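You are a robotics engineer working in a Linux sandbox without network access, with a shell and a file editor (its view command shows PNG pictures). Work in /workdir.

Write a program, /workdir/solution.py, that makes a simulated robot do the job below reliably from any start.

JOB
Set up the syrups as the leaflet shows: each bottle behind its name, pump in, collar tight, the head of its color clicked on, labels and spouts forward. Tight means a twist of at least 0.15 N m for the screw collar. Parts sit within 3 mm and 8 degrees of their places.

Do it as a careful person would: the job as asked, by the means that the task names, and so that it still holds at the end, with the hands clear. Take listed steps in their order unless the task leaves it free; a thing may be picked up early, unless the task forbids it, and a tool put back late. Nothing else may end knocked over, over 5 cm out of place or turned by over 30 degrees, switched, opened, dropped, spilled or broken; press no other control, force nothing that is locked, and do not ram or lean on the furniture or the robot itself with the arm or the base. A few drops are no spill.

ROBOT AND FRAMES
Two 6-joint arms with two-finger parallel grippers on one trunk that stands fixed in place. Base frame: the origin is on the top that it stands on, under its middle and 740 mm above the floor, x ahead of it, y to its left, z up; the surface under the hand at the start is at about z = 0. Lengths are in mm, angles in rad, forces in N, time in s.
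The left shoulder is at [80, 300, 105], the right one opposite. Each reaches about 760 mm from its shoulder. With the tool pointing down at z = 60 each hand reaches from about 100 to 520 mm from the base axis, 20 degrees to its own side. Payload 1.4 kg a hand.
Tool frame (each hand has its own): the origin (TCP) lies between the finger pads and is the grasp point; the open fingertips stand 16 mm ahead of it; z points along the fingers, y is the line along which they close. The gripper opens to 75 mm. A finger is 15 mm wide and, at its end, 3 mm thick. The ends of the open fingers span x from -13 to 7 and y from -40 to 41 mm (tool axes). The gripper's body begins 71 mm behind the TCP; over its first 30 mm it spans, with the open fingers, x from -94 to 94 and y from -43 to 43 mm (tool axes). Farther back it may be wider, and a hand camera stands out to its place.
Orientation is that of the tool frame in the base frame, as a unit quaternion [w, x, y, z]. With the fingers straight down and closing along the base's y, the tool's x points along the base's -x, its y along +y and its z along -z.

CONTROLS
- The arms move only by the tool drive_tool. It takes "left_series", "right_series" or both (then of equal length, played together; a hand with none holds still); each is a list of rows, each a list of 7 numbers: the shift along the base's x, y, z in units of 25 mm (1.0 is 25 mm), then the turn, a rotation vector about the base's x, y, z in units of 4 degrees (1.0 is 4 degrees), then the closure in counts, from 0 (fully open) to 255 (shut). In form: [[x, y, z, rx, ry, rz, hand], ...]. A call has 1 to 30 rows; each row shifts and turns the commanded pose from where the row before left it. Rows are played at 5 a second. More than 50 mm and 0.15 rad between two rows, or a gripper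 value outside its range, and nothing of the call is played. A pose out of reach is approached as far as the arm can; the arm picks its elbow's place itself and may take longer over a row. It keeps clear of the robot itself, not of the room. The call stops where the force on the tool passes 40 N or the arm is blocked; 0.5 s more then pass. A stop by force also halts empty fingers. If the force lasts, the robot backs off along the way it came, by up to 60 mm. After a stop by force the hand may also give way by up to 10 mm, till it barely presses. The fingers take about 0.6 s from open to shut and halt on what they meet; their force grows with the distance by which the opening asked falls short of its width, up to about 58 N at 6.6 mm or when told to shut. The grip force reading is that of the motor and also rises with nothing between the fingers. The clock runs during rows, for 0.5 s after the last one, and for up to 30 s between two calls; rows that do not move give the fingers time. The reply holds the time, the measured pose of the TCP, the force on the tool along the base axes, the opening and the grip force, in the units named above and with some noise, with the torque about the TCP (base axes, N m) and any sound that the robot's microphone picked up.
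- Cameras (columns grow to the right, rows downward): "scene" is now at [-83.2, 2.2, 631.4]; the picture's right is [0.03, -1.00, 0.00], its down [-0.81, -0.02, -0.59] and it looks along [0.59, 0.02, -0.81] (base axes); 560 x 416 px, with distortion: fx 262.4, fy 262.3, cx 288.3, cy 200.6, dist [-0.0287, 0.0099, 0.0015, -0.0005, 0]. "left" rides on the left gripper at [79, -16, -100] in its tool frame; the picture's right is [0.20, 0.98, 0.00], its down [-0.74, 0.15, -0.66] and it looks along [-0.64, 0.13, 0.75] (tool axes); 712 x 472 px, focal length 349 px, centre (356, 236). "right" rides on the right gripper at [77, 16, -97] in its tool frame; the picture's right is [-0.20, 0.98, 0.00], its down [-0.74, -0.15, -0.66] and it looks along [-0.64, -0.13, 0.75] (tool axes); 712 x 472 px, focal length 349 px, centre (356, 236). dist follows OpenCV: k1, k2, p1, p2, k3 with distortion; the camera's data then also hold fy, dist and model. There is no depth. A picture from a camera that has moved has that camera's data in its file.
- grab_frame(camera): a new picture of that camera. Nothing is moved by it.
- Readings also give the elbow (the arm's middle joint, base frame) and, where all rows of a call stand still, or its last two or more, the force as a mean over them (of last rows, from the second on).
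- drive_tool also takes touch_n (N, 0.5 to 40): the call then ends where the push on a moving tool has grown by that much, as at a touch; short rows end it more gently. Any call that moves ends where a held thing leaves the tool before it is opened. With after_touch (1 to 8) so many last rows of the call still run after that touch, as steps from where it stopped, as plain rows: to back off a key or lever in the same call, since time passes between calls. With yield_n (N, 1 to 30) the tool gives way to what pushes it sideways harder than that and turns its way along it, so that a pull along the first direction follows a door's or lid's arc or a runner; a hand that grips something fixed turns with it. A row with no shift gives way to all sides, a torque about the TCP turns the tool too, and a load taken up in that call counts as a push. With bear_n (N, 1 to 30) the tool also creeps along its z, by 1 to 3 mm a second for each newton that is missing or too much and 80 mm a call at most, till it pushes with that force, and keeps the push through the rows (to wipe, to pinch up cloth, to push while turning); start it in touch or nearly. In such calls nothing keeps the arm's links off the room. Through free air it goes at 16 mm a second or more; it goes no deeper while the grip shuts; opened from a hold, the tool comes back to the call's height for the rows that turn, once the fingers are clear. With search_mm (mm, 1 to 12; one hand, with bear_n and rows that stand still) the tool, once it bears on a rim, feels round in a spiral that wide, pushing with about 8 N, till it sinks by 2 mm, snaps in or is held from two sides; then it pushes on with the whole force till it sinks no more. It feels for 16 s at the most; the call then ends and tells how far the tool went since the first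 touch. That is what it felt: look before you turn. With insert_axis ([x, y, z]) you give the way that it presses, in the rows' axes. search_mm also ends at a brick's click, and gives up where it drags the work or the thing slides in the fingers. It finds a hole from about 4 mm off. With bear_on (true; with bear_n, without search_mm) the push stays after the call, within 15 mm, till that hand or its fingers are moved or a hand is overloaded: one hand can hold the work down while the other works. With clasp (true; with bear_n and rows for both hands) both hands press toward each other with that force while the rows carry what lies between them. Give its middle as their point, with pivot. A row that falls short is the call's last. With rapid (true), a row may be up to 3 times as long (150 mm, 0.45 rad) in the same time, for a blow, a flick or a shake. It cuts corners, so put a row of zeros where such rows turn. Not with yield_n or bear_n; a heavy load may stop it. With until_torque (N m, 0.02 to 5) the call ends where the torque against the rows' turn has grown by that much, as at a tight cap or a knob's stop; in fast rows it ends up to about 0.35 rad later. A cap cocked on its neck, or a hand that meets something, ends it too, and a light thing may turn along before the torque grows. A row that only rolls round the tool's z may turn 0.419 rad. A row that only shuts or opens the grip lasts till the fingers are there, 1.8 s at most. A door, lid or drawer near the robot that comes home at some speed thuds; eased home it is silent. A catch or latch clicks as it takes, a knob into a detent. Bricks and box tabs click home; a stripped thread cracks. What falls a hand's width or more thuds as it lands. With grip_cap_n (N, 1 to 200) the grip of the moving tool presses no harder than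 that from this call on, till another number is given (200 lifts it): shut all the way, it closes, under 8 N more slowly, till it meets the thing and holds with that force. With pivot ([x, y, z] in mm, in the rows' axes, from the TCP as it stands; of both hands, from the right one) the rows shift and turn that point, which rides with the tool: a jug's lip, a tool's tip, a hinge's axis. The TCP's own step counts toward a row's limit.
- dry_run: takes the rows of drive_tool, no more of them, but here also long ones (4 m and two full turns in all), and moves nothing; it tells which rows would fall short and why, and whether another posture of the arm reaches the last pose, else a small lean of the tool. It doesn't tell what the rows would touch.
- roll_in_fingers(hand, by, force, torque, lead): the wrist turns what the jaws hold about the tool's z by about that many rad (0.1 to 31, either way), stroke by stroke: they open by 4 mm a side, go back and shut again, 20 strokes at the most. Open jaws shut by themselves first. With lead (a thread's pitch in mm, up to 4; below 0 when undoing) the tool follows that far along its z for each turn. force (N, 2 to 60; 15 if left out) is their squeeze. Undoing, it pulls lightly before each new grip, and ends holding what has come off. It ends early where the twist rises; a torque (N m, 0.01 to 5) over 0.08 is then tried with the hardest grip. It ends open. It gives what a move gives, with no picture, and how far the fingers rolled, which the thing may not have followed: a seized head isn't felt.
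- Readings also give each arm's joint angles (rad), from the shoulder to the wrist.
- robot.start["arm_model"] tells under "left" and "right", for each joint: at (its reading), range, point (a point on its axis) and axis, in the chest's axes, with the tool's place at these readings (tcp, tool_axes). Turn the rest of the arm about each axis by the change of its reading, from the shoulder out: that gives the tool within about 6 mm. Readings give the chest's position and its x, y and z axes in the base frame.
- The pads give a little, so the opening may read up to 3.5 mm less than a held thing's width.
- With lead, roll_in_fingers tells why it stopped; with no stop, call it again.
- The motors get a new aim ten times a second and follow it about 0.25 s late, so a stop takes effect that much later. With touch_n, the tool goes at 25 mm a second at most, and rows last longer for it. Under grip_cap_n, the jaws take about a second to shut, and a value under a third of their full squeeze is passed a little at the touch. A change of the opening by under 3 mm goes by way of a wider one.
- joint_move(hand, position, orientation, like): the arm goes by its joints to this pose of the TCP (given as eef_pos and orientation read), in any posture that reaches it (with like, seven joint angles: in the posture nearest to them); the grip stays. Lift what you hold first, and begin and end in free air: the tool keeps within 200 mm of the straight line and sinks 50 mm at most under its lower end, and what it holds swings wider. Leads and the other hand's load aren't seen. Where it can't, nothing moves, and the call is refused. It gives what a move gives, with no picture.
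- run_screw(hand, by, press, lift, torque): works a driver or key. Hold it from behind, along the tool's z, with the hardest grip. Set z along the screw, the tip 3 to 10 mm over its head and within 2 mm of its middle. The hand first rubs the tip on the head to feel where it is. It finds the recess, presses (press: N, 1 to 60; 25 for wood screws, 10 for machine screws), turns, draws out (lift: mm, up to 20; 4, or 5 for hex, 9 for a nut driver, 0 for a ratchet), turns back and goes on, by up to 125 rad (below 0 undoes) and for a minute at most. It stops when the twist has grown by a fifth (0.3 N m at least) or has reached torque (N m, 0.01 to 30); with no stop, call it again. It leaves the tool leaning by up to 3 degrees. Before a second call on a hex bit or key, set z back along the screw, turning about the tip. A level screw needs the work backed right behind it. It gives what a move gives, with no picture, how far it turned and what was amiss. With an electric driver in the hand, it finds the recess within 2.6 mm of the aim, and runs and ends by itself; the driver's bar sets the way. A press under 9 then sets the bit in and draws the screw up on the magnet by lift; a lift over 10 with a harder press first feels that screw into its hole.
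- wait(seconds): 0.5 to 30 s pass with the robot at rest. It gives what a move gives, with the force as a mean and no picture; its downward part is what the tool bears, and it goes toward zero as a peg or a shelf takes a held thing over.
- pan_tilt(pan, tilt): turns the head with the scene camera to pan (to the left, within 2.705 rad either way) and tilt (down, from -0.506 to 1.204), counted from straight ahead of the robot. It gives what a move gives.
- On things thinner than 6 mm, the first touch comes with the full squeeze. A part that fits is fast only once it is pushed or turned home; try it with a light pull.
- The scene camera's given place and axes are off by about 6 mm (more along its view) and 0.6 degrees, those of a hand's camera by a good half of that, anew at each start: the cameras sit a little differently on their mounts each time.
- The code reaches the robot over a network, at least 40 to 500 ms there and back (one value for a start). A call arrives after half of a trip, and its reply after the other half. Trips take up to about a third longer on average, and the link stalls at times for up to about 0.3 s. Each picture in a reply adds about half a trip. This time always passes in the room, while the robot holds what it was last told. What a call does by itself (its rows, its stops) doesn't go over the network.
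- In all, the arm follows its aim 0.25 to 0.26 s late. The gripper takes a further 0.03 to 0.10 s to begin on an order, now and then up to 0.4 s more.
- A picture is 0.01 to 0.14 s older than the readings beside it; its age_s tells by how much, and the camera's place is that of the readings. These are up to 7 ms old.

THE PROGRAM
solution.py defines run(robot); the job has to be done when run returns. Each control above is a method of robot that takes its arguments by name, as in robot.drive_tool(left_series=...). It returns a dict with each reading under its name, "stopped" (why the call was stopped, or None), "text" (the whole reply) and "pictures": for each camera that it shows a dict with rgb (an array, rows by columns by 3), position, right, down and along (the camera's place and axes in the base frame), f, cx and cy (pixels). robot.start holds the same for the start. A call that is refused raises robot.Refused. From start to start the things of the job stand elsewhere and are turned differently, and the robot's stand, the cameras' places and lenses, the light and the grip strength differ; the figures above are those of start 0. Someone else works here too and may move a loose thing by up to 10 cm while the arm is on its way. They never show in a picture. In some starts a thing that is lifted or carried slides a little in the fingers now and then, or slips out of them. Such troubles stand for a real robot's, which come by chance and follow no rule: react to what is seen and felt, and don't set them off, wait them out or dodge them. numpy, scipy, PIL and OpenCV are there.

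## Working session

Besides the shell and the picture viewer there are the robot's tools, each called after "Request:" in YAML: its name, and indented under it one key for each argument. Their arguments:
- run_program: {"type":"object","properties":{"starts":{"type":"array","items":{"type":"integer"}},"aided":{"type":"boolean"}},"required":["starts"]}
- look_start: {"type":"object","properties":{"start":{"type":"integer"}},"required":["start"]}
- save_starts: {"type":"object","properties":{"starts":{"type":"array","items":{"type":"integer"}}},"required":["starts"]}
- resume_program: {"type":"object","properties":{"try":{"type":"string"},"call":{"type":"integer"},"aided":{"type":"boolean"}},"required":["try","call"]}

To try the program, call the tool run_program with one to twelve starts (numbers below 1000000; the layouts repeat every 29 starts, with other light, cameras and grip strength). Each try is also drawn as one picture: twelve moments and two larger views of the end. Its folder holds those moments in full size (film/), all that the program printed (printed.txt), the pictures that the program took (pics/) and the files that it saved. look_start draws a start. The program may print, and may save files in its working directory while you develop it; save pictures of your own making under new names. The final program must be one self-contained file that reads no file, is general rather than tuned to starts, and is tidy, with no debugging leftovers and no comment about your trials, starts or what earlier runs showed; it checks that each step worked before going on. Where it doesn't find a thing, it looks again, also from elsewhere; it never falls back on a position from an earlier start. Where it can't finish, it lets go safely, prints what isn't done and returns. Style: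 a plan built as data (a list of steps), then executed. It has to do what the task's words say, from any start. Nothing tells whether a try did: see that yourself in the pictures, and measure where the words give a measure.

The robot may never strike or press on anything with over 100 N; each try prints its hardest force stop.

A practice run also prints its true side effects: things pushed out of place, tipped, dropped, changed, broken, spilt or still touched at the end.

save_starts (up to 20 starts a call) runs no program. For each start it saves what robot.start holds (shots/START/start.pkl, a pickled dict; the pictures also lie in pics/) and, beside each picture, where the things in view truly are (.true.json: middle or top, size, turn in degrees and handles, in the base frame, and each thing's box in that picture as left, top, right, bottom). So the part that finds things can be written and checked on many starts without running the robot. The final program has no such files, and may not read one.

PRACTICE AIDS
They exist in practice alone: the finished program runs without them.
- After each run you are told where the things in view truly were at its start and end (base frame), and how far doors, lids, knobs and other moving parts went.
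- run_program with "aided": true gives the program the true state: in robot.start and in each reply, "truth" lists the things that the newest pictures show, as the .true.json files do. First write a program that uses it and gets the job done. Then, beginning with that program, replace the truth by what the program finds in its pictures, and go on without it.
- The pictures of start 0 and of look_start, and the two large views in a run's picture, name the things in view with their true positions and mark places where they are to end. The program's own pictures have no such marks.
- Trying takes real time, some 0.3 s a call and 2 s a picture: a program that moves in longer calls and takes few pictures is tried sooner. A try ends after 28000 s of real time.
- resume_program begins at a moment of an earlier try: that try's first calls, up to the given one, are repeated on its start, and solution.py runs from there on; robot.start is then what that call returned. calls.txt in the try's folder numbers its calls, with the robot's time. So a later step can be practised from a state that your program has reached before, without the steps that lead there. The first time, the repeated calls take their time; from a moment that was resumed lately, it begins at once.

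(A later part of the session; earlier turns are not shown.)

```bash
cd /workdir && cat src/70_handling.py
```

```text
# --------------------------------------------------------- choosing grasps

@dataclass(frozen=True)
class Grip:
    height: float       # of the TCP over the thing's foot
    width: float        # what the fingers read when they hold it
    tilts: range        # degrees
    depth: float        # how far the thing sinks into or over its host
    touch: float        # the push (N) at which it counts as having landed
    watched: tuple      # the heights over the table that have to be in sight as it goes in


GRIPS = {"bottle": Grip(142, 26.0, range(12, 72, 7), 28, 3.5, (40, 160)),
         "pump": Grip(143, 12.5, range(42, 80, 6), 126, 2.0, (85, 260)),
         "collar": Grip(22, 34.0, range(-9, 50, 8), 51, 2.5, (110, 245)),
         "head": Grip(22, 24.0, range(-9, 50, 8), 12, 2.5, (165, 250))}
HEADINGS = wrap(np.arange(0, 360, 10) * DEG)
FINGER_GAP, APPROACH, HOVER, OVERSHOOT = 23.0, 55.0, 10.0, 14.0
GRIP_FORCE = 45.0


def free_height(thing, host):
    """How high over its place a thing is free to move sideways."""
    return HOVER + (GRIPS[thing.kind].depth if host else 12)


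def grasp(kind, heading, tilt):
    """A tool pose in a thing's frame that has the thing in the middle of the pads."""
    return tool_pose(GRIPS[kind].height * UP - 3 * np.cos(tilt * DEG) * toward(heading), heading, tilt * DEG)


def visit(tool, rise=0.0):
    """The poses that a hand passes as it comes to a grasp along its fingers and lifts from there."""
    lifts = np.linspace(rise + OVERSHOOT, 0, int(rise / 45) + 2)[:-1] if rise else ()
    return [tool] + [tool.shifted(z * UP) for z in lifts] + [backed(tool, d) for d in (APPROACH, APPROACH / 2)]


def grasp_strains(world, thing, site, lifted=True):
    """How hard it is to take or leave a thing at a site, by arm, tilt and heading."""
    grip = GRIPS[thing.kind]
    solids = world.solids([thing], thing.blocks(site.pose))
    strains = np.full((2, len(grip.tilts), len(HEADINGS)), np.inf)
    for a, arm in enumerate(world.arms):
        space = Space(arm.model, solids, grip.width + FINGER_GAP)
        for (t, tilt), (h, heading) in itertools.product(enumerate(grip.tilts), enumerate(HEADINGS)):
            across_spout = abs(np.sin(heading)) * (thing.kind == "head")
            if across_spout < 0.7:
                poses = visit(site.pose @ grasp(thing.kind, heading, tilt), lifted * free_height(thing, site.host))
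                strains[a, t, h] = space.strain(poses) + abs(tilt - 15) / 100 + 0.3 * across_spout
        strains[a] += ramp(-arm.side * site.pose.p[1], 0, 300)
    return strains


def turn_cost(kind, angle):
    """What it costs to leave a thing turned by an angle from how it should stand."""
    off = abs(wrap(angle))
    return np.where(off < 0.01, 0, {"head": np.inf, "bottle": 0.5 + 0.3 * off}.get(kind, 0))


def best_transfer(kind, takes, leaves):
    """The cost of the best grasp that suits two sites, and its arm, tilt and heading."""
    costs = takes[..., None] + leaves[..., None, :] + turn_cost(kind, HEADINGS - HEADINGS[:, None])
    a, t, h, _ = np.unravel_index(costs.argmin(), costs.shape)
    return costs.min(), a, grasp(kind, HEADINGS[h], GRIPS[kind].tilts[t])


def free_spots(world, thing):
    """Roomy sites on the table, those first that are near the thing and easy to reach."""
    grid = np.mgrid[130:470:40, -480:481:40, 0:1].reshape(3, -1).T.astype(float)
    solids = world.solids([thing])
    room = np.minimum(solids.distance(grid + (0, 0, 10)), solids.distance(grid + (-25, 0, 10)))
    reach = np.min([abs(norm((grid - arm.model.base)[:, :2]) - 330) for arm in world.arms], 0)
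    cost = 0.25 * norm(grid - thing.pose.p) + reach - 2 * np.minimum(room, 70)
    return [Site(None, standing(*grid[k])) for k in np.argsort(cost) if room[k] > 45]


def stopover(world, thing, takes, leaves, suits=lambda site: True):
    """A spot on the table from which a thing can be taken to its site, and the grasp to get it there."""
    options = []
    for spot in itertools.islice(filter(suits, free_spots(world, thing)), 30):
        there = grasp_strains(world, thing, spot)
        cost, a, hold = best_transfer(thing.kind, takes, there)
        cost += best_transfer(thing.kind, there, leaves)[0]
        if cost < np.inf:
            options.append((cost, world.arms[a], hold, spot))
            if len(options) == 3:
                break
    if not options:
        raise Failure(f"no grasp takes the {thing} to its place")
    return min(options, key=lambda option: option[0])[1:]


def suited_site(world, arm, thing, site, any_yaw=False):
    """The site, turned as is best for the thing as the hand now holds it; or None."""
    options = []
    for angle in HEADINGS:
        turned = site.turned(angle)
        cost = 0.1 * abs(angle) if any_yaw else turn_cost(thing.kind, angle)
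        if cost < np.inf:
            space = Space(arm.model, world.solids([thing]), GRIPS[thing.kind].width + FINGER_GAP)
            tool = turned.pose @ thing.local.inverse()
            options.append((cost + space.strain(visit(tool, free_height(thing, site.host)), -2, DEG), turned))
    cost, best = min(options, key=lambda option: option[0])
    return best if cost < np.inf else None


# ------------------------------------------------------- taking and leaving

def holds(arm, thing):
    return abs(arm.opening - GRIPS[thing.kind].width) < 5.5


def confirm(world, thing, views):
    """A thing's pose as some fresh views show it. Fails if anything has been moved."""
    if any([world.take_stock(view) for view in views]):
        raise Failure("things have been moved")
    base = thing.host if thing.host and thing.kind != "bottle" else thing
    group, before = world.with_riders(base), base.pose
    if presence(joined_shape(group, before), before, views, world.solids(group))[1] < 0.12:
        return thing.pose
    seen = world.sighted(group, views)
    if seen is None or norm(seen.p - before.p) > 10:
        raise Missing(base)
    pose = seen @ before.inverse() @ thing.pose
    if base.host is None:
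        base.pose = standing(*seen.p[:2], 0, seen.yaw)
    return pose


def come_near(world, arm, tool, opening, rise=0.0):
    world.make_room(arm, visit(tool, rise))
    arm.open(opening)
    world.travel(arm, backed(tool, APPROACH))


def close_on(world, arm, thing, hold, rise=0.0):
    """Shut the fingers on a thing, looking before each move. Gives its pose in the tool frame."""
    grip = GRIPS[thing.kind]
    come_near(world, arm, thing.pose @ hold, grip.width + FINGER_GAP, rise)
    for tolerance in (1.5, 1.0):
        seen = confirm(world, thing, [world.look(arm)])
        arm.settle(seen @ hold, tolerance, step=12)
    held = arm.pose.inverse() @ seen
    arm.shut(GRIP_FORCE)
    if not holds(arm, thing):
        let_go(arm, grip.width)
        raise Missing(thing)
    return held.shifted(held(grip.height * UP) * (0, -1, 0))


def take(world, arm, thing, hold):
    rise = free_height(thing, thing.host)
    thing.site, thing.balked = Site(arm, close_on(world, arm, thing, hold, rise)), False
    arm.model.load = 0.3 * (thing.kind == "bottle")
    arm.shift((rise + OVERSHOOT) * UP, 12)


def let_go(arm, width):
    arm.open(width + FINGER_GAP)
    arm.line(backed(arm.aim, APPROACH), 12)


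def measure_hold(world, arm, thing, views):
    """Find how the thing now sits in the fingers, where it may have slid or swung."""
    frame = standing(*arm.pose.p, bearing(arm.pose.R[:, 1]) - np.pi / 2)
    solids, inner, fits = world.solids([thing]), frame.inverse() @ thing.pose, []
    long = GRIPS[thing.kind].height > 100
    for slide, swing in itertools.product((0, -6, 5), (0, 3, -3, 7, -7, 12, -12) if long else (0, 10, -10)):
        guess = frame @ Pose(slide * UP, rot_y(swing * DEG)) @ inner
        spread = (2.5, 1.2, 2.5, 0.7, 2.0, 5 * thing.has_corners)
        fit = fit_shape(thing.shape, guess, spread, views, (8, 5, 3, 2), solids.hide, frame)
        fits.append((fit.worth * (1 - 0.005 * abs(slide) - 0.005 * abs(swing)), fit.pose))
    pose = max(fits, key=lambda entry: entry[0])[1]
    if presence(thing.shape, pose, views, solids)[0] > 0.2:
        thing.pose = pose


def measure_site(world, site, views):
    """The site's pose in the same views as the held thing, so that their errors cancel."""
    parts = [world.part_of(site.host, kind) for kind in ("collar", "pump")]
    group = [part for part in parts + [site.host] if part][:2]
    if site.host.kind != "bottle":
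        group = world.with_riders(site.host)
    seen = world.sighted(group, views, (2.5, 2.5, 1.5, 0.2, 0.2, 1), (7, 5, 3, 2))
    if seen is None and site.host.kind == "bottle":
        raise Missing(group[0])
    if seen is None:
        if world.review():
            raise Failure("things have been moved")
        return site.pose
    return standing(*(seen @ group[0].pose.inverse() @ site.pose).p, site.pose.yaw)


def line_up(world, arm, thing, site):
    """Bring the held thing straight over its site by both hands' cameras. Gives the pose to lower it to."""
    goal, rise = site.pose, free_height(thing, site.host)
    for extra in (10, 0, 0, 0):
        arm.settle(goal.shifted((rise + extra) * UP) @ thing.local.inverse(), 1.5 + extra / 4, thing.local.p,
                   height_tolerance=4)
        views = [world.look(each) for each in world.arms]
        if any([world.take_stock(view) for view in views]):
            raise Failure("things have been moved")
        measure_hold(world, arm, thing, views)
        if site.host:
            goal = measure_site(world, site, views)
        if not extra and norm((goal.p - thing.pose.p)[:2]) < 3 and thing.pose.lean < 3 * DEG:
            break
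    arm.settle(goal.shifted(rise * UP) @ thing.local.inverse(), 1.0, thing.local.p, height_tolerance=4)
    return goal


def steer(arm, tool, step):
    """Make one step, and take back part of any drift off the tool pose's upright line."""
    arm.play([arm.aim.nudged(step + arm.pose.gap_to(tool) * (0.6, 0.6, 0, 0.5, 0.5, 0.5))])


def lower(arm, thing, goal):
    """Lower the held thing until it lands. Gives how high over the goal that was."""
    tool, lags, shaken = goal @ thing.local.inverse(), [], 0
    while True:
        height = thing.pose.p[2] - goal.p[2]
        lags.append(arm.pose.p[2] - arm.aim.p[2])
        pressed = lags[-1] - np.percentile(lags, 35)
        if height < -8 or len(lags) > 70:
            return height
        if pressed < max(3.5, -GRIPS[thing.kind].touch * arm.give()[2]):
            steer(arm, tool, vec(0, 0, -7 if 58 < height < 118 else -3.5 if height > 5 else -2, 0, 0, 0))
        elif height < 3 + 4 * (thing.kind == "head") or shaken == 2:
            return height
        else:
            shaken += 1
            aim = arm.aim
            arm.play([aim.shifted(2 * shaken * toward(a)) for a in np.arange(9) * np.pi / 4] + [aim] * 2)


def press_home(arm, tool, snaps):
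    """Press ever harder, straight down, until one more snap has been heard."""
    for _ in range(14):
        if arm.link.snaps > snaps:
            break
        steer(arm, tool, 1.5 * arm.give())
    return arm.link.snaps > snaps


def column_marks(point, low, high, radius=16):
    return np.array([point * (1, 1, 0) + z * UP + radius * toward(a)
                     for z in np.linspace(low, high, 6) for a in np.arange(4) * np.pi / 2])


def put(world, arm, thing, site):
    """Take the held thing to a site, set it there under the other hand's eye, and let go."""
    grip, rise, helper = GRIPS[thing.kind], free_height(thing, site.host), world.other(arm)
    tool = site.pose @ thing.local.inverse()
    in_rack = site.host and site.host.kind != "stand"
    top = site.pose.p[2] + rise
    marks = column_marks(site.pose.p, *(grip.watched if in_rack else (top - 20, top + 0.7 * grip.height)))
    sideways = [bearing(side * tool.R[:, 1]) for side in (1, -1)]
    subjects = [thing] + (world.with_riders(site.host) if in_rack and thing.kind != "bottle" else [site.host])
    swept = np.vstack([arm.spheres(pose) for pose in visit(tool, rise)])
    crossing = arm.side * (arm.pose.p - site.pose.p)[1] < -40
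    posted = not crossing and world.aim_camera(helper, marks, subjects, sideways, swept)
    if world.take_stock(world.look(helper)) if posted else world.review():
        raise Failure("things have been moved")
    post = helper.aimed
    world.travel(arm, tool.shifted((rise + OVERSHOOT) * UP))
    if not posted or helper.aimed is not post:
        if not world.aim_camera(helper, marks, subjects, sideways, swept):
            world.make_room(arm, visit(tool, rise))
    for count in range(3):
        goal, snaps = line_up(world, arm, thing, site), arm.link.snaps
        height = lower(arm, thing, goal)
        if in_rack and thing.kind == "head":
            seated = height < 8.5 and press_home(arm, goal @ thing.local.inverse(), snaps)
        else:
            seated = -7 < height < (4 if site.host else 4 + 8 * count)
        if seated:
            break
        arm.line(arm.pose, 4)
        arm.line(goal.shifted(rise * UP) @ thing.local.inverse(), 8)
    else:
        thing.balked = True
        raise Failure(f"the {thing} did not go into its place")
    arm.line(arm.pose.shifted(-UP), 4)
    thing.hand_to(site.host)
    thing.pose, arm.model.load = standing(*site.pose.p, thing.pose.yaw), 0.0
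    let_go(arm, grip.width)


def set_aside(world, arm):
    """Leave what a hand holds in a safe place: a pump in the stand, anything else on the table."""
    thing = world.part_of(arm)
    sites = free_spots(world, thing)[:40]
    if thing.kind == "pump":
        sites = [site for site in world.seats_for(thing) if site.host.kind == "stand"]
    for site in sites:
        site = suited_site(world, arm, thing, site, any_yaw=True)
        if site:
            return put(world, arm, thing, site)
    raise Failure(f"there is no place to leave the {thing}")


def empty_hands(world):
    for arm in world.arms:
        if world.part_of(arm):
            set_aside(world, arm)


def bring(world, things, site):
    """Bring the handiest of some like things to a site, by way of the table if one grasp won't do."""
    for _ in range(3):
        for held in things:
            suited = held.host in world.arms and not held.balked and suited_site(world, held.host, held, site)
            if suited:
                return put(world, held.host, held, suited)
        empty_hands(world)
        world.review()
        leaves = grasp_strains(world, things[0], site)
        options = []
        for thing in things:
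            takes = grasp_strains(world, thing, thing.site)
            options.append((*best_transfer(thing.kind, takes, leaves), thing, takes))
        cost, a, hold, thing, takes = min(options, key=lambda option: (option[0], option[4].min()))
        if cost < np.inf:
            take(world, world.arms[a], thing, hold)
        elif thing.kind == "pump" or takes.min() + leaves.min() == np.inf:
            break
        else:
            arm, hold, spot = stopover(world, thing, takes, leaves)
            take(world, arm, thing, hold)
            put(world, arm, thing, suited_site(world, arm, thing, spot) or spot)
    raise Failure(f"no hand can bring the {things[0]} to its place")


# ----------------------------------------------------------------- turning

FREE_THREAD, WHOLE_THREAD = 660 * DEG, 1250 * DEG     # a collar turns at least and at most so far
SPIN_GRIP, TWIST_GRIP, TIGHT_TWIST = 22.0, 35.0, 0.28
HOLD_OPENING, HOLD_APPROACH, TWIST_OPENING = 68.0, 42.0, 49.0
TWIST_DEPTH = 3.5       # how much deeper than for lifting a collar is gripped, as it will sink


def best_sweep(strains, steps, worth, fewest=1):
    """In strains by (..., heading): the cheapest run of headings, each step of it being worth something.

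    Gives its cost, the index of its first heading, and its signed number of steps."""
    worst, best = strains, (np.inf, None, 0)
    for count in range(1, abs(steps) + 1):
        signed = count * np.sign(steps)
        worst = np.maximum(worst, np.roll(strains, -signed, -1))
        if count >= fewest and worst.min() - worth * count < best[0]:
            best = worst.min() - worth * count, np.unravel_index(worst.argmin(), worst.shape), signed
    return best


def swing(arm, goal, axis, opening=None, **options):
    """Turn the hand about an upright line to a goal, after setting its fingers to an opening."""
    aim = arm.aim
    angle = wrap(bearing(goal.R[:, 1]) - bearing(aim.R[:, 1]))
    rest = aim.gap_to(goal.swung(-angle, axis))
    rows = paced([aim.nudged(t * rest).swung(t * angle, axis) for t in np.linspace(0, 1, 21)], 12)
    pause = 2 * (opening is not None and arm.set_opening(opening))
    arm.play([aim] * pause + rows + rows[-1:], **options)


def turn(world, thing, angle):
    """Turn a thing where it stands, as far toward an angle as one grasp allows. Gives how far."""
    strains = grasp_strains(world, thing, thing.site, lifted=False)
    steps = int(np.sign(angle) * min(np.ceil(abs(angle) / (10 * DEG)), 14))
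    cost, index, steps = best_sweep(strains, steps, 0.25)
    if cost == np.inf:
        raise Failure(f"no hand can turn the {thing}")
    arm, grip = world.arms[index[0]], GRIPS[thing.kind]
    close_on(world, arm, thing, grasp(thing.kind, HEADINGS[index[2]], grip.tilts[index[1]]))
    start, axis = arm.pose, thing.pose.p
    angle = np.clip(angle, -abs(steps) * 10 * DEG, abs(steps) * 10 * DEG)
    world.make_room(arm, [pose for t in (0.3, 0.6, 1) for pose in visit(start.swung(t * angle, axis))], 15)
    swing(arm, arm.aim.swung(angle, axis), axis)
    arm.settle(start.swung(angle, axis), 2.0, tries=2)
    let_go(arm, grip.width)
    return angle


def gap_between(spheres, others):
    return (sphere_distance(spheres[:, :3], others) - spheres[:, 3]).min()


def plan_twist(world, bottle, collar, without=()):
    """How one hand can hold a bottle while the other turns its collar.

    Gives the turning arm, its first grasp, the angle of a stroke, and the other hand's pose; or None."""
    tilts, solids, front = GRIPS["collar"].tilts, world.solids(without), bottle.host.pose.yaw
    site = Site(bottle, standing(0, 0, COLLAR_LOOSE - TWIST_DEPTH))
    strains = grasp_strains(world, collar, site, lifted=False)
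    best, least = None, np.inf
    for a, arm in enumerate(world.arms):
        holder = world.other(arm)
        space = Space(holder.model, solids, HOLD_OPENING)
        grasps = {(t, h): site.pose @ grasp("collar", HEADINGS[h], tilts[t])
                  for t, h in np.argwhere(strains[a] < np.inf)}
        bodies = {index: np.vstack([arm.spheres(pose, TWIST_OPENING) for pose in visit(tool)[:2]])
                  for index, tool in grasps.items()}
        for heading, tilt, height in itertools.product(range(-96, 97, 8), (76, 83, 90, 95), (86, 101, 111)):
            hold = tool_pose(bottle.pose(height * UP), front + heading * DEG, tilt * DEG)
            hold = backed(hold, 2)
            strain = space.strain([hold, backed(hold, HOLD_APPROACH), backed(hold, HOLD_APPROACH / 2)])
            if strain == np.inf:
                continue
            spheres, beside = holder.spheres(hold, 54), strains[a].copy()
            for index, body in bodies.items():
                gap = gap_between(body, spheres)
                beside[index] += 4 * np.exp(-gap / 6) if gap > 9 else np.inf
            cost, index, steps = best_sweep(beside, -12, 0.2, 3)
            if cost + strain < least:
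                best, least = (arm, grasps[index], steps * 10 * DEG, hold), cost + strain
    return best


def screw_down(arm, collar, first, stroke):
    """Spin a collar down in whole strokes, then in short steps until it takes a firm twist from two grips."""
    axis, lead, idle = collar.pose.p, arm.aim.p - arm.pose.p, []

    def twist(angle, force):
        swing(arm, first.swung(angle, axis).shifted(lead / 2), axis, 0, grip_cap_n=force)
        if not holds(arm, collar):
            raise Missing(collar)
        idle.append(arm.read("ft_torque")[2])
        return idle[-1] - np.clip(np.median(idle), 0.05, 0.2) > TIGHT_TWIST

    firm = False
    while collar.screwed < WHOLE_THREAD:
        was_firm, angle = firm, 0.0
        steps = [stroke] if collar.screwed - stroke < FREE_THREAD and not firm else (
            [-5 * DEG] * 5 if firm else [stroke / round(stroke / (-11 * DEG))] * round(stroke / (-11 * DEG)))
        for step in steps:
            angle, collar.screwed = angle + step, collar.screwed - step
            firm = twist(angle, SPIN_GRIP if step == stroke else TWIST_GRIP)
            if firm:
                break
        swing(arm, first.shifted(lead), axis, TWIST_OPENING)
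        if firm and was_firm:
            return
        miss = first.p - arm.pose.p
        lead = np.clip(lead + 0.5 * miss, -6, 6)
        if norm(miss) > 3.5:
            arm.line(first.shifted(lead))
    collar.screwed = FREE_THREAD
    raise Failure("the collar turns without getting tight")
```

```bash
cd /workdir && cat src/80_job.py src/55_things.py
```

```text
# ----------------------------------------------------------------- the job

ROUGHLY, CLOSELY, WELL_ENOUGH = 12 * DEG, 3 * DEG, 5 * DEG     # how far a front may be off
TRIES = 5


def racked(world, flavour, *parts):
    """The bottle of a flavour, provided that it stands in its cup and has the parts named."""
    bottle = world.the("bottle", flavour)
    if bottle.host is not world.the("rack"):
        raise Failure(f"the {bottle} is not in its cup")
    for kind in parts:
        if not world.part_of(bottle, kind):
            raise Failure(f"the {bottle} has no {kind}")
    return bottle


def look_over(world, bottle, low, high, angle):
    """Both hands' views of a bottle between two heights, from either side of the front."""
    empty_hands(world)
    views, front = [], bottle.host.pose.yaw
    marks = column_marks(bottle.pose.p, low, high, BOTTLE_RADIUS)
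    for arm in world.arms:
        if world.aim_camera(arm, marks, world.with_riders(bottle), [front - arm.side * angle * DEG]):
            views.append(world.look(arm))
    confirm(world, bottle, views)
    return views


def height_over_seat(world, part, views):
    """How much higher on its bottle a part shows than it should."""
    bottle = part.host
    seen = world.sighted([part], views, (2, 2, 4, 0, 0, 4))
    if seen is None:
        raise Missing(part)
    below = world.part_of(bottle, "collar") if part.kind == "head" else bottle
    base = world.sighted([below], views, (2, 2, 1.5, 0, 0, 0)) or below.pose
    return (seen.p - part.pose.p)[2] - (base.p - below.pose.p)[2]


def add_part(world, bottle, kind, flavour=""):
    if not world.part_of(bottle, kind):
        loose = [thing for thing in world.every(kind)
                 if thing.flavour == flavour and thing.host not in world.every("bottle")]
        if not loose:
            raise Failure(f"no {kind} was found for the {bottle}")
        bring(world, loose, seat_site(bottle, kind))
        height_over_seat(world, world.part_of(bottle, kind), [world.look(arm) for arm in world.arms])


def move_away(world, thing, suits):
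    takes = grasp_strains(world, thing, thing.site)
    arm, hold, spot = stopover(world, thing, takes, np.zeros(takes.shape), suits)
    take(world, arm, thing, hold)
    put(world, arm, thing, suited_site(world, arm, thing, spot) or suited_site(world, arm, thing, spot, True) or spot)


def free_cornered_parts(world):
    """Move into the open what would be hard to get at once the rack is full."""
    rack, later = world.the("rack"), copy(world)
    later.things = [thing for thing in world.things if thing.kind not in ("bottle", "pump")]
    later.fixed = world.fixed + [block.placed(cup_site(rack, slot).pose) for slot in range(4)
                                 for block in BLOCKS["bottle"] + [drum(COLLAR_RADIUS, 0, HEAD_SEAT)]]

    def grasps(thing, site):
        return np.isfinite(grasp_strains(later, thing, site)).sum()

    empty_hands(world)
    for thing in world.every("collar") + world.every("head"):
        if grasps(thing, thing.site) < 4:
            move_away(world, thing, lambda site: norm(site.pose.p - rack.pose.p) > 260 and grasps(thing, site) > 40)


def stand_bottle(world, flavour):
    bottle, rack = world.the("bottle", flavour), world.the("rack")
    cup = cup_site(rack, rack.names.index(flavour))
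    if bottle.host is not rack or norm(bottle.pose.p - cup.pose.p) > 20:
        bring(world, [bottle], cup)
    confirm(world, bottle, [world.look(arm) for arm in world.arms])


def face_label(world, flavour, limit):
    bottle = racked(world, flavour)
    for count in range(6):
        doubt = world.find_front(bottle, look_over(world, bottle, 60, 110, 40))
        if abs(bottle.local.yaw) < max(limit, WELL_ENOUGH * (count > 2)) and doubt < 12 * DEG + limit:
            return
        turned = turn(world, world.part_of(bottle, "collar") or bottle, -bottle.local.yaw or DEG)
        bottle.pose = bottle.pose.swung(turned, bottle.pose.p)
    raise Failure("the label does not come to face forward")


def insert_pump(world, flavour):
    add_part(world, racked(world, flavour), "pump")


def slip_on_collar(world, flavour):
    add_part(world, racked(world, flavour, "pump"), "collar")


def clear_the_front(world, bottle, collar):
    """Move a small part away that keeps a hand from holding the bottle."""
    loose = [thing for thing in world.things if thing.host is None and thing.kind in ("head", "collar")]
    plan = plan_twist(world, bottle, collar, loose)
    if plan is None:
        raise Failure(f"the hands cannot both get at the {bottle}")
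    swept = np.vstack([world.other(plan[0]).spheres(pose) for pose in visit(plan[3])])

    def distance(place):
        return sphere_distance(place.pose([(0, 0, 15), (-30, 0, 15)]), swept).min()

    move_away(world, min(loose, key=distance), lambda site: distance(site) > 110)


def tighten_collar(world, flavour):
    bottle = racked(world, flavour, "collar")
    collar = world.part_of(bottle, "collar")
    empty_hands(world)
    world.review()
    for _ in range(5):
        plan = plan_twist(world, bottle, collar)
        if plan:
            break
        clear_the_front(world, bottle, collar)
    else:
        raise Failure(f"there is no room to hold the {bottle}")
    arm, first, stroke, hold = plan
    holder, planned = world.other(arm), bottle.pose.p
    world.make_room(holder, [hold])
    holder.open(HOLD_OPENING)
    world.travel(holder, backed(hold, HOLD_APPROACH))
    holder.settle(hold.shifted(confirm(world, bottle, [world.look(holder)]).p - planned), 1.2, step=10)
    if abs(holder.shut(GRIP_FORCE) - 2 * BOTTLE_RADIUS) > 6:
        raise Missing(bottle)
    arm.open(TWIST_OPENING)
    world.travel(arm, backed(first, APPROACH), False)
    off = confirm(world, bottle, [world.look(each) for each in world.arms]).p - planned
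    first = first.shifted(off * (1, 1, 0))
    arm.settle(first, 1.5, step=12)
    screw_down(arm, collar, first, stroke)
    arm.line(backed(arm.aim, APPROACH), 12)
    world.make_room(holder, [backed(hold, HOLD_APPROACH)], 10)
    holder.open(HOLD_OPENING)
    holder.line(backed(holder.aim, HOLD_APPROACH), 12)
    collar.local = standing(0, 0, COLLAR_TIGHT)
    if height_over_seat(world, collar, [world.look(each) for each in world.arms]) > 3:
        raise Failure("the collar stopped short of its seat")
    bottle.sealed = True


def click_on_head(world, flavour):
    bottle = racked(world, flavour, "collar")
    if not bottle.sealed:
        raise Failure(f"the collar of the {bottle} is not tight")
    add_part(world, bottle, "head", flavour)


def press_again(world, head):
    strains = grasp_strains(world, head, head.site, lifted=False)
    cost, a, hold = best_transfer("head", strains, strains)
    if cost == np.inf:
        raise Failure(f"no hand can press the {head} down")
    arm = world.arms[a]
    close_on(world, arm, head, hold)
    press_home(arm, arm.pose, arm.link.snaps)
    arm.line(arm.pose, 4)
    let_go(arm, GRIPS["head"].width)


def face_spout(world, flavour):
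    """Turn the head to the front; the bottle may turn along, so its label is checked each time."""
    bottle = racked(world, flavour, "head")
    head = world.part_of(bottle, "head")
    for count in range(5):
        face_label(world, flavour, WELL_ENOUGH)
        views = look_over(world, bottle, 165, 235, 35)
        world.find_front(head, views)
        off = wrap(head.pose.yaw - bottle.host.pose.yaw)
        if height_over_seat(world, head, views) > 2.5:
            press_again(world, head)
        elif abs(off) > (WELL_ENOUGH if count else (CLOSELY + WELL_ENOUGH) / 2):
            head.pose = head.pose.swung(turn(world, head, -off), head.pose.p)
        else:
            return
    raise Failure("the head does not come to sit right")


@dataclass
class Step:
    stage: int          # the steps of one stage may be taken in any order
    text: str
    action: callable
    tries: int = 0
    needed: bool = True


STAGES = (("stand the {} bottle behind its name", stand_bottle),
          ("turn the {} label forward", partial(face_label, limit=ROUGHLY)),
          ("put a pump into the {} bottle", insert_pump),
          ("slip a collar over the {} pump", slip_on_collar),
          ("screw the {} collar tight", tighten_collar),
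          ("bring the {} label back to the front", partial(face_label, limit=CLOSELY)),
          ("click the {} head on", click_on_head),
          ("see that the {} spout and label face forward", face_spout))


def make_plan():
    return [Step(0, "move cornered parts into the open", free_cornered_parts, needed=False)] + [
        Step(stage, text.format(flavour), partial(action, flavour=flavour))
        for stage, (text, action) in enumerate(STAGES, 1) for flavour in reversed(FLAVOURS)]


def draw_back(world, arm):
    """Take a hand off what it may touch: upward if it holds something, else back along its fingers."""
    space, held = world.space(arm), world.part_of(arm)
    way, options = UP if held else -arm.pose.R[:, 2], []
    for distance in range(0, 160 if held else 70, 10):
        pose = arm.pose.shifted(distance * way)
        options.append((space.strain([pose], -99, 0) + 0.005 * distance, pose))
        if options[-1][0] > (np.inf if held else 2 * options[0][0] + 1):
            break
    best = min(options, key=lambda option: option[0])
    if best is not options[0]:
        arm.line(best[1], 10)


def recover(world, trouble):
    """After a failed step: open the empty hands, draw both back, and find what has gone missing."""
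    missing = [trouble.thing] if isinstance(trouble, Missing) else []
    world.link.call("wait", seconds=1.0)
    for arm in world.arms:
        held = world.part_of(arm)
        if held and not holds(arm, held):
            held.hand_to(None)
            held.pose = standing(*held.pose.p, held.pose.yaw)
            missing.append(held)
        if not world.part_of(arm):
            arm.model.load = 0.0
            if arm.closure == 255:
                arm.open(np.clip(arm.opening + 18, 45, FULL_OPENING))
    for arm in sorted(world.arms, key=lambda arm: -arm.pose.p[2]):
        attempt(draw_back, world, arm)
    for thing in missing:
        world.hunt(thing)


def execute(world, plan):
    """Take the steps in turn, a failed one again later in its stage. Gives those left undone."""
    undone = []
    while plan:
        step = plan.pop(0)
        step.tries += 1
        trouble = attempt(step.action, world)
        if trouble is None:
            print(f"Done: {step.text}.")
            continue
        print(f"Could not {step.text}: {trouble}.")
        mishap = attempt(recover, world, trouble)
        if mishap:
            print(f"Could not recover: {mishap}.")
        if step.tries == TRIES:
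            undone.append(step)
        else:
            holding = any(world.part_of(arm) for arm in world.arms)
            plan.insert(0 if holding else sum(later.stage == step.stage for later in plan), step)
    return undone


def lay_down(world, arm):
    """Lower what a hand still holds onto free table, and let go of it."""
    thing = world.part_of(arm)
    for spot in free_spots(world, thing)[:40]:
        site = suited_site(world, arm, thing, spot, any_yaw=True)
        if site and world.fly(arm, site.pose.shifted(30 * UP) @ thing.local.inverse()):
            lower(arm, thing, site.pose)
            thing.hand_to(None)
            return let_go(arm, GRIPS[thing.kind].width)
    raise Failure(f"there is no place to leave the {thing}")


def clear_hands(world):
    for arm in sorted(world.arms, key=lambda arm: world.part_of(arm) is None):
        for way_out in (set_aside, lay_down):
            trouble = world.part_of(arm) and attempt(way_out, world, arm)
            if trouble:
                attempt(recover, world, trouble)
        attempt(world.park, arm)


def run(robot):
    world, plan = World(robot), make_plan()
    trouble = attempt(world.survey)
    if trouble:
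        print(f"Could not survey the table: {trouble}.")
    undone = [step for step in (plan if trouble else execute(world, plan)) if step.needed]
    clear_hands(world)
    for step in undone:
        print(f"Not done: {step.text}.")
    if not undone:
        print("All four syrups are set up.")
# ------------------------------------------------------------------ things

LEAFLET_LEAN = np.arctan2(LEAFLET_DEPTH, LEAFLET_HEIGHT)
BLOCKS = {
    "bottle": [drum(BOTTLE_RADIUS, 0, 120), drum(21, 120, 133), drum(NECK_RADIUS, 133, BOTTLE_HEIGHT)],
    "pump": [drum(3, 0, 78), drum(9, 78, PUMP_FLANGE), drum(13, PUMP_FLANGE, PUMP_FLANGE + 2),
             drum(7, PUMP_FLANGE, PUMP_BOSS), drum(4, PUMP_BOSS, PUMP_LENGTH)],
    "collar": [drum(COLLAR_RADIUS, 0, COLLAR_HEIGHT)],
    "head": [drum(HEAD_RADIUS, 0, HEAD_HEIGHT), box((-SPOUT_LENGTH, -10), (-3.5, 3.5), (11, 22))],
    "rack": [box((BOARD_FRONT, BOARD_BACK), (-BOARD_HALF, BOARD_HALF), (0, BOARD_TOP)),
             Block(Pose(vec(-42, 0, 23), rot_y(45 * DEG)), vec(4, 158, 14))]
    + [drum(CUP_RADIUS + 1, BOARD_TOP, CUP_RIM, *cup_offset(slot)[:2]) for slot in range(4)],
    "stand": [box((-TRAY_HALF, TRAY_HALF), (-STAND_HALF, STAND_HALF), (0, 5)),
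              box((-SHELF_HALF, SHELF_HALF), (-STAND_HALF, STAND_HALF), (STAND_TOP - 5, STAND_TOP))]
    + [box((-SHELF_HALF, SHELF_HALF), (y - 3, y + 3), (0, STAND_TOP)) for y in (-107.5, 107.5)],
    "leaflet": [Block(Pose(vec(LEAFLET_DEPTH / 2 + 5, 0, LEAFLET_HEIGHT / 2), rot_y(LEAFLET_LEAN)),
                      vec(8, LEAFLET_HALF, np.hypot(LEAFLET_DEPTH, LEAFLET_HEIGHT) / 2)),
                box((0, 195), (-LEAFLET_HALF, LEAFLET_HALF), (0, 5))],
}


@dataclass(frozen=True)
class Site:
    """A place for a thing: in a host's frame or, without a host, on the table."""
    host: object
    local: Pose

    @property
    def pose(self):
        return self.host.pose @ self.local if self.host else self.local

    def turned(self, angle):
        return Site(self.host, self.local.swung(angle, self.local.p))


def cup_site(rack, slot):
    return Site(rack, Pose(cup_offset(slot) + CUP_FLOOR * UP))


def hole_site(stand, hole):
    return Site(stand, standing(0, (1.5 - hole) * PUMP_SPACING, STAND_TOP - PUMP_FLANGE))


def seat_site(bottle, kind):
    """Where a part goes on a bottle in the rack, facing forward."""
    height = {"pump": PUMP_SEAT, "collar": COLLAR_LOOSE, "head": HEAD_SEAT}[kind]
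    return Site(bottle, standing(0, 0, height, -bottle.local.yaw))


class Thing:
    """A thing on the table, or in a host that takes it along: another thing or a hand."""

    def __init__(self, kind, shape, flavour=""):
        self.kind, self.shape, self.flavour = kind, shape, flavour
        self.has_corners = kind not in ("bottle", "pump", "collar")
        self.host, self.local = None, standing(0, 0)
        self.names = ()         # of a rack: the flavours on its tags
        self.sealed = False     # of a bottle: whether its collar is tight
        self.screwed = 0.0      # of a collar: how far it has been turned
        self.balked = False     # of a held thing: whether it would not go into its place as it is held

    def __str__(self):
        return f"{self.flavour} {self.kind}".strip()

    @property
    def site(self):
        return Site(self.host, self.local)

    @site.setter
    def site(self, site):
        self.host, self.local = site.host, site.local

    @property
    def pose(self):
        return self.site.pose

    @pose.setter
    def pose(self, pose):
        self.local = self.host.pose.inverse() @ pose if self.host else pose

    def hand_to(self, host):
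        pose = self.pose
        self.host = host
        self.pose = pose

    def rides_on(self, host):
        return self.host is host or isinstance(self.host, Thing) and self.host.rides_on(host)

    def blocks(self, pose=None):
        pose = pose or self.pose
        return [block.placed(pose) for block in BLOCKS[self.kind]]


# ----------------------------------------------------------------- finding

TABLE_LOW, TABLE_HIGH = vec(70, -630), vec(700, 630)
SURE = 0.33     # the share of a shape's edges that has to show


def nearest_views(views, shape, pose, count):
    """The views that show most of a shape, and from closest."""
    def worth(view):
        points = drawn_edges(view, shape, pose)[0]
        return view.shows(view.project(points)).mean() / norm(points.mean(0) - view.camera.p)

    worths = np.array([worth(view) for view in views])
    return [views[k] for k in np.argsort(-worths)[:count] if worths[k] > 0]


def presence(shape, pose, views, solids):
    """How well a shape's edges show at a pose (0 to 1), and how much of it the views hold in all."""
    total = np.sum([edge_evidence(v, shape, pose, 2.5, solids.hide) for v in views] + [[[0], [0]]], 0)
    return total[0, 0] / (total[1, 0] + 0.15), total[1, 0]


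def search(shape, views, solids, yaws=(0.0,), step=6.0, low=TABLE_LOW, high=TABLE_HIGH, rise=0.0):
    """Where a shape stands on the table: (presence, pose) of each likely place, the best first.

    rise: how far the table's height may be off."""
    side = 18
    shifts = step * (np.mgrid[:side, :side, :1].reshape(3, -1).T - (side / 2, side / 2, 0))
    tiles = [np.arange(a, b, side * step) + side * step / 2 for a, b in zip(low, high)]
    guesses = []
    for x, y in itertools.product(*tiles):
        places = vec(x, y, 0) + shifts
        free = (solids.distance(places + 12 * UP) > 8) & (places[:, :2] <= high).all(1)
        worths = np.array([v.shows(v.project(places + 30 * UP)).mean() / norm(v.camera.p - (x, y, 0))
                           for v in views])
        near = [views[k] for k in np.argsort(-worths)[:6] if worths[k] > 0]
        for yaw in yaws if near else ():
            met, seen = np.sum([edge_evidence(v, shape, standing(x, y, 0, yaw), 0.7 * step, solids.hide, shifts)
                                for v in near], 0)
            scores = free * met / (seen + 0.4)
            guesses += [(scores[k], standing(*places[k], yaw)) for k in np.argsort(-scores)[:12]]
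    tried, found = [], []
    for score, guess in sorted(guesses, key=lambda entry: -entry[0]):
        if score < 0.2 or len(tried) == 10:
            break
        if all(norm(guess.p - other.p) > 3 * step for other in tried):
            tried.append(guess)
            near = nearest_views(views, shape, guess, 6)
            if near:
                spread = (step, step, rise, 0, 0, 4 * (len(yaws) > 1))
                pose = fit_shape(shape, guess, spread, near, hidden=solids.hide).pose
                found.append((presence(shape, pose, near, solids)[0], pose))
    found.sort(key=lambda entry: -entry[0])
    return [(score, pose) for k, (score, pose) in enumerate(found)
            if all(norm((pose.p - other.p)[:2]) > 22 for _, other in found[:k])]


def spout_yaw(head, views, solids):
    yaws = np.arange(0, 360, 5) * DEG
    shape, views = spout_shape(head.flavour), nearest_views(views, head.shape, head.pose, 5)
    return yaws[np.argmax([presence(shape, standing(*head.pose.p, yaw), views, solids)[0] for yaw in yaws])]


def label_yaw(bottle, views, solids):
    """A bottle's yaw from where its sleeve shows and where the label covers it, and the doubt left."""
    angles = np.arange(360) * DEG
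    around = np.array([toward(a) for a in angles])
    votes = np.zeros(360)
    for view in views:
        rings = bottle.pose(np.outer((91, 78, 64, 52), UP))[:, None] + BOTTLE_RADIUS * around
        pixels = view.project(rings)
        sleeve = view.sample(bottle.flavour, pixels)
        seen = view.shows(pixels) & ~solids.hide(view, rings.reshape(-1, 3)).reshape(4, -1)
        to_eye = view.camera.p - rings[2]
        weight = ramp((unit(to_eye) * around).sum(1), 0.2, 0.7) * (200 / norm(to_eye)) ** 2
        votes += weight * seen[0] * (seen[1:] * (sleeve[0] * (1 - sleeve[1:]) - sleeve[1:])).mean(0)
    covered = abs(wrap(angles[:, None] + np.pi - angles)) < LABEL_HALF
    scores = covered @ votes
    likely = angles[scores >= scores.max() - max(0.8 * abs(votes).max(), 1e-6)]
    yaw = np.angle(np.exp(1j * likely).sum())
    return yaw, abs(wrap(likely - yaw)).max()


def tag_names(rack, views):
    """The flavours on the rack's tags, from left to right."""
    x, z = np.mean([TAG_FOOT, TAG_TOP], 0)
    spots = rack([[cup_offset(slot) + (x + d, y, z + d) for y in range(-30, 31, 10) for d in (-6, 6)]
                  for slot in range(4)])
    seen = {name: sum((v.sample(name, v.project(spots)) * v.shows(v.project(spots))).sum(1) for v in views)
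            for name in FLAVOURS}
    return max(itertools.permutations(FLAVOURS),
               key=lambda names: sum(seen[name][slot] for slot, name in enumerate(names)))
```

```bash
cd /workdir && cat dev/replay.py tmp/ev.py dev/mockall.sh dev/o.sh dev/ed.py; cat dev/mock.py | head -150
```

```text
exec(open('/workdir/dev/tools.py').read());exec(open('/workdir/dev/full.py').read())
class Log:
    "calls numbered as in calls.txt"
    def __init__(s,run):
        L=load(run);s.start=L[0][2];s.states=[r for n,k,r in L if n=='state'];C=[e for e in L[1:] if e[0]!='state']
        first=[i for i,e in enumerate(L) if e[0]=='state'];s.off=s.states[0]['call']-(first[0]-1) if first else 0
        s.calls={i+1+s.off:e for i,e in enumerate(C)}
    def reading(s,n): return next(s.calls[i][2] for i in range(n,0,-1) if 'clock' in s.calls[i][2])
    def world(s,n,exact=False):
        S=[x for x in s.states if x['call']<=n][-1];r=Replay(s,S['call'] if exact else n)
        w,plan,_=load_state(S,r);w.link.reading=s.reading(r.n);w.plan=plan;return w
    def view(s,w,n):
        w.link.robot.n=n-1;w.link.reading=s.reading(n);c=s.calls[n][1]['camera']
        v=w.overview() if c=='scene' else w.look(w.arms[c=='right']);v.truth=s.calls[n][2].get('truth');v.n=n;v.cam=c;return v
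    def pics(s,a,b): return [n for n in range(a,b+1) if n in s.calls and s.calls[n][0]=='grab_frame']
    def show(s,a,b):
        w=s.world(a)
        for n in range(a,b+1):
            c,k,r=s.calls[n]
            if c!='drive_tool': print(n,c,k);continue
            h='left' if 'left_series' in k else 'right';rows=np.array(k[h+'_series']);w.link.reading=r;A=w.arms[h=='right']
            print(n,h[0],len(rows),(rows[:,:3].sum(0)*25).round(1),int(rows[-1,6]),'->',A.pose.p.round(1),desc(A.pose).split(']')[1],'w',A.opening,'F',A.read('force'),'q',(A.q/DEG).round(1),r['stopped'] or '',*re.findall('heard.*',r['text']))
class Replay:
    class Refused(Exception): pass
    def __init__(s,log,n): s.log=log;s.n=n;s.truths=[]
    def __getattr__(s,name):
        def f(**k):
            s.n+=1;c,kk,r=s.log.calls[s.n]
            if c!=name or k.get('camera')!=kk.get('camera'): raise RuntimeError(f'diverged at {s.n}: {name} vs {c}')
            if c=='grab_frame' and r.get('truth'): s.truths=s.truths[-3:]+[r['truth']]
            return fat(r)
        return f
exec(open('/workdir/dev/replay.py').read())
def nm(i): return 'fin%d'%i if i<34 else 'palm%d'%(i-34) if i<56 else 'cam' if i==56 else 'link%d'%(i-57)
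for run in sys.argv[1:]:
    L=Log(run);last=-9
    for n,(c,k,r) in L.calls.items():
        m=re.findall(r'(the arm would meet[^;]*|joint \d at its end|can.t take that pose|leant on something, up to \d+|hand on the robot|blocked)',r['text'])
        if not m or n<L.states[0]['call']: continue
        w=L.world(n);h='left' if 'left_series' in k else 'right';A=w.arms[h=='right'];a,b=A.spheres(),w.other(A).spheres()
        D=cdist(a[:,:3],b[:,:3])-a[:,3:]-b[:,3];i,j=np.unravel_index(D.argmin(),D.shape)
        g=Solids(w.fixed[:2]).distance(a[:,:3])-a[:,3];t=g.argmin()
        print(run[-2:],n,h[0],m[0][-22:],re.findall(r'short by ([\d.]+) mm and ([\d.]+)',r['text'])[-1:],desc(A.pose),'q',(A.q/DEG).round(),'arms',nm(i),nm(j),round(D.min()),'trunk',nm(t),round(g[t]),a[t].round() if g[t]<40 else '')
#!/bin/bash
cd /workdir; printf '%s\n' "$@" | xargs -P2 -I{} sh -c 'OMP_NUM_THREADS=1 python -u dev/mock.py {} > tmp/mock/{}.txt 2>&1'
for n in "$@"; do grep -h -E "Could|ROUTE|Error" tmp/mock/$n.txt | head -4 | sed 's/  */ /g' | cut -c1-190; echo "$(grep -h START tmp/mock/$n.txt) takes $(grep -c ' take ' tmp/mock/$n.txt) noaim $(grep -c 'aim .* False' tmp/mock/$n.txt) strokes $(grep -o 'stroke -[0-9]*' tmp/mock/$n.txt | cut -d- -f2 | xargs)"; done
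#!/bin/bash
# o.sh RUN FROM TO
awk -v a=$2 -v b=$3 '{n=($1==">>"||$1=="#")?$2:$1; if(n~/^[0-9]+$/)c=n; if(c>=a&&c<=b)print}' /workdir/runs/$1/out.txt | sed 's/  */ /g; s/\[ /[/g; s/ \]/]/g; s/\[-\?0\. -\?0\. -\?0\.\] //; s/\.\([] ]\)/\1/g; s/ tilt 0.0\/0.0//' | cut -c1-190
def sub(p,a,b,c=1):
    p=__import__('glob').glob('/workdir/src/%s*'%p)[0] if isinstance(p,int) else p
    s=open(p).read();assert s.count(a)>=1,(p,a);open(p,'w').write(s.replace(a,b) if c==0 else s.replace(a,b,c))
def span(p,a,b,new):
    p=__import__('glob').glob('/workdir/src/%s*'%p)[0] if isinstance(p,int) else p
    s=open(p).read();i=s.index(a);j=s.index(b,i) if b else len(s);open(p,'w').write(s[:i]+new+s[j:])
exec(open('/workdir/dev/tools.py').read());exec(open('/workdir/dev/lay.py').read())
import traceback
RK={**pickle.load(open('/workdir/tmp/rk0.pkl','rb')),**pickle.load(open('/workdir/tmp/rk1.pkl','rb'))}
class Fake:
    class Refused(Exception): pass
    def __init__(s,n):
        s.start=pickle.load(open(f'/workdir/shots/{n}/start.pkl','rb'));s.pose={h:read_pose(s.start,h) for h in('left','right')};s.w={h:75. for h in s.pose};s.t=0;s.calls=0;s.pics=0;s.rows=0
    def reply(s):
        r=dict(clock=s.t,text='',stopped=None)
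        for h,p in s.pose.items():
            x,y,z,w=Rotation.from_matrix(p.R).as_quat();r[h+'_eef_pos']=p.p;r[h+'_orientation']=[w,x,y,z];r[h+'_gripper_width']=s.w[h];r[h+'_ft_torque']=[0,0,.1];r[h+'_force']=[0,0,0]
        return r
    def drive_tool(s,**k):
        s.calls+=1
        for h in s.pose:
            for row in k.get(h+'_series',[]):
                d=np.array(row[:6])*ROW_UNITS
                if norm(d[:3])>50 or norm(d[3:])>.15: raise RuntimeError(f'row too long {d}')
                s.pose[h]=s.pose[h].nudged(d);s.w[h]=max(75*(1-row[6]/255),s.w[h]-20 if row[6]==255 and 'grip_cap_n' in k and row is k[h+'_series'][0] else s.w[h] if row[6]==255 else 0);s.t+=.2;s.rows+=1
        s.t+=.8
        return s.reply()
    def wait(s,seconds): s.t+=seconds;return s.reply()
def setup(world,n):
    T=layout(n)
    def add(kind,shape,p,yaw,fl=''):
        t=Thing(kind,shape,fl);t.pose=standing(p[0],p[1],0,yaw);world.things.append(t);return t
    rp,ry,lp,ly=RK[n]
    r=add('rack',rack_shape(FLAVOURS),rp,ry*DEG if abs(ry)>.5 else ry);r.names=FLAVOURS
    add('leaflet',leaflet_shape,lp,ly*DEG if abs(ly)>.5 else ly)
    P=[t for t in T if t['name']=='syrup pump'];st=add('stand',stand_shape,np.mean([t['centre'] for t in P],0),(P[0]['yaw']+90)*DEG)
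    assert len(P)==4
    for h in range(4): t=Thing('pump',pump_shape);t.site=hole_site(st,h);world.things.append(t)
    H=[t for t in T if 'head' in t['name']];assert len(H)==4
    for f,t in zip(FLAVOURS,H): y=(t['yaw']+90)*DEG;add('head',head_shape(f),t['centre']+14*toward(y),y,f)
    for t in T:
        if 'collar' in t['name']: add('collar',collar_shape,t['centre'],0)
        for f in FLAVOURS:
            if f in t['name'] and 'head' not in t['name']: add('bottle',bottle_shape(f),t['centre'],(t['yaw']+90)*DEG,f)
    while len(world.every('collar'))<4:
        c=Thing('collar',collar_shape);c.pose=standing(250,-330);add('collar',collar_shape,free_spots(world,c)[0].pose.p,0)
    world.unseen=[box((world.the('leaflet').pose.p[0]+200,1200),(-900,900),(0,900))]
    for a in world.arms: world.open_views[a]=a.model.view(world.link.robot.start['pictures'][a.hand],75)
attempt0=attempt
def attempt(*a):
    t=attempt0(*a)
    if t and not isinstance(t,Failure): traceback.print_exception(t,file=sys.stdout)
    return t
def mock(n,verbose=True):
    fake=Fake(n)
    def survey(w):
        for a in w.arms: fake.pose[a.hand]=w.high_pose(a,*REST)
        w.link.reading=fake.reply()
        for a in w.arms: a.take_reading_as_order()
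        w.unseen=[];setup(w,n);fake.world=w
    def look(w,*a): fake.pics+=1
    World.survey=survey;World.look=World.overview=look;World.take_stock=lambda *a:[];World.follow_nudges=lambda *a:None;World.find_front=lambda *a:0
    g=globals()
    def lower(arm,thing,goal): arm.line(goal@thing.local.inverse(),4);return 0
    def screw(arm,collar,first,stroke):
        swing(arm,first.swung(stroke,collar.pose.p),collar.pose.p);swing(arm,first,collar.pose.p)
        print('      twist',arm.hand,'tilt %.0f'%(np.arccos(-first.R[2,2])/DEG),'from %.0f'%(wrap(bearing(first.R[:,1])-np.pi/2)/DEG),'stroke %.0f'%(stroke/DEG),'| hold',desc(fake.world.other(arm).pose))
    def desc(p): return '%s head %.0f tilt %.0f'%(p.p.round(),wrap(bearing(p.R[:,1])-np.pi/2)/DEG,np.arccos(-p.R[2,2])/DEG)
    if 'take0' not in g: g['take0']=take;g['let_go0']=let_go;g['aim0']=World.aim_camera
    def take_(w,a,t,h): print('      take',t,a.hand,desc(t.pose@h));take0(w,a,t,h)
    def let_go_(a,w): print('      leave',a.hand,desc(a.pose),'room %.0f'%(joint_room(a.q)/DEG));let_go0(a,w)
    def aim(w,a,marks,s,liked,*r):
        ok=aim0(w,a,marks,s,liked,*r);c=a.pose@a.model.mount();d=marks.mean(0)-c.p
        print('      aim',a.hand,ok,'dist %.0f off %.0f elev %.0f'%(norm(d),abs(wrap(bearing(d)-np.array(liked))).min()/DEG,np.arcsin(-d[2]/norm(d))/DEG));return ok
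    World.aim_camera=aim
    if 'route0' not in g: g['route0']=Space.route
    cnt=[0]
    def route(s,a,b,e):
        t=time.time();r=route0(s,a,b,e)
        if e>200 and (r is None or time.time()-t>2):
            cnt[0]+=1;who=[f.name for f in traceback.extract_stack()][-5:-1]
            print('      ROUTE',n,cnt[0],s.model.hand,r is not None,'%.1fs'%(time.time()-t),who,desc(s.model.tool(a)),'->',desc(s.model.tool(b)))
            pickle.dump((s,a,b,who),open(f'/workdir/tmp/routes/{n}_{cnt[0]}.pk','wb'))
        return r
    Space.route=route
    g.update(confirm=lambda w,t,v:t.pose,measure_hold=lambda *a:None,measure_site=lambda w,s,v:s.pose,lower=lower,press_home=lambda *a:True,holds=lambda *a:True,height_over_seat=lambda *a:0,screw_down=screw,take=take_,let_go=let_go_,TRIES=2)
    t=time.time();run(fake);print('START',n,'clock %.0f'%fake.t,'calls',fake.calls,'pics',fake.pics,'cpu %.0f'%(time.time()-t))
if __name__=='__main__':
    for n in map(int,sys.argv[1:]):
        try: mock(n)
        except Exception: traceback.print_exc(file=sys.stdout)
```

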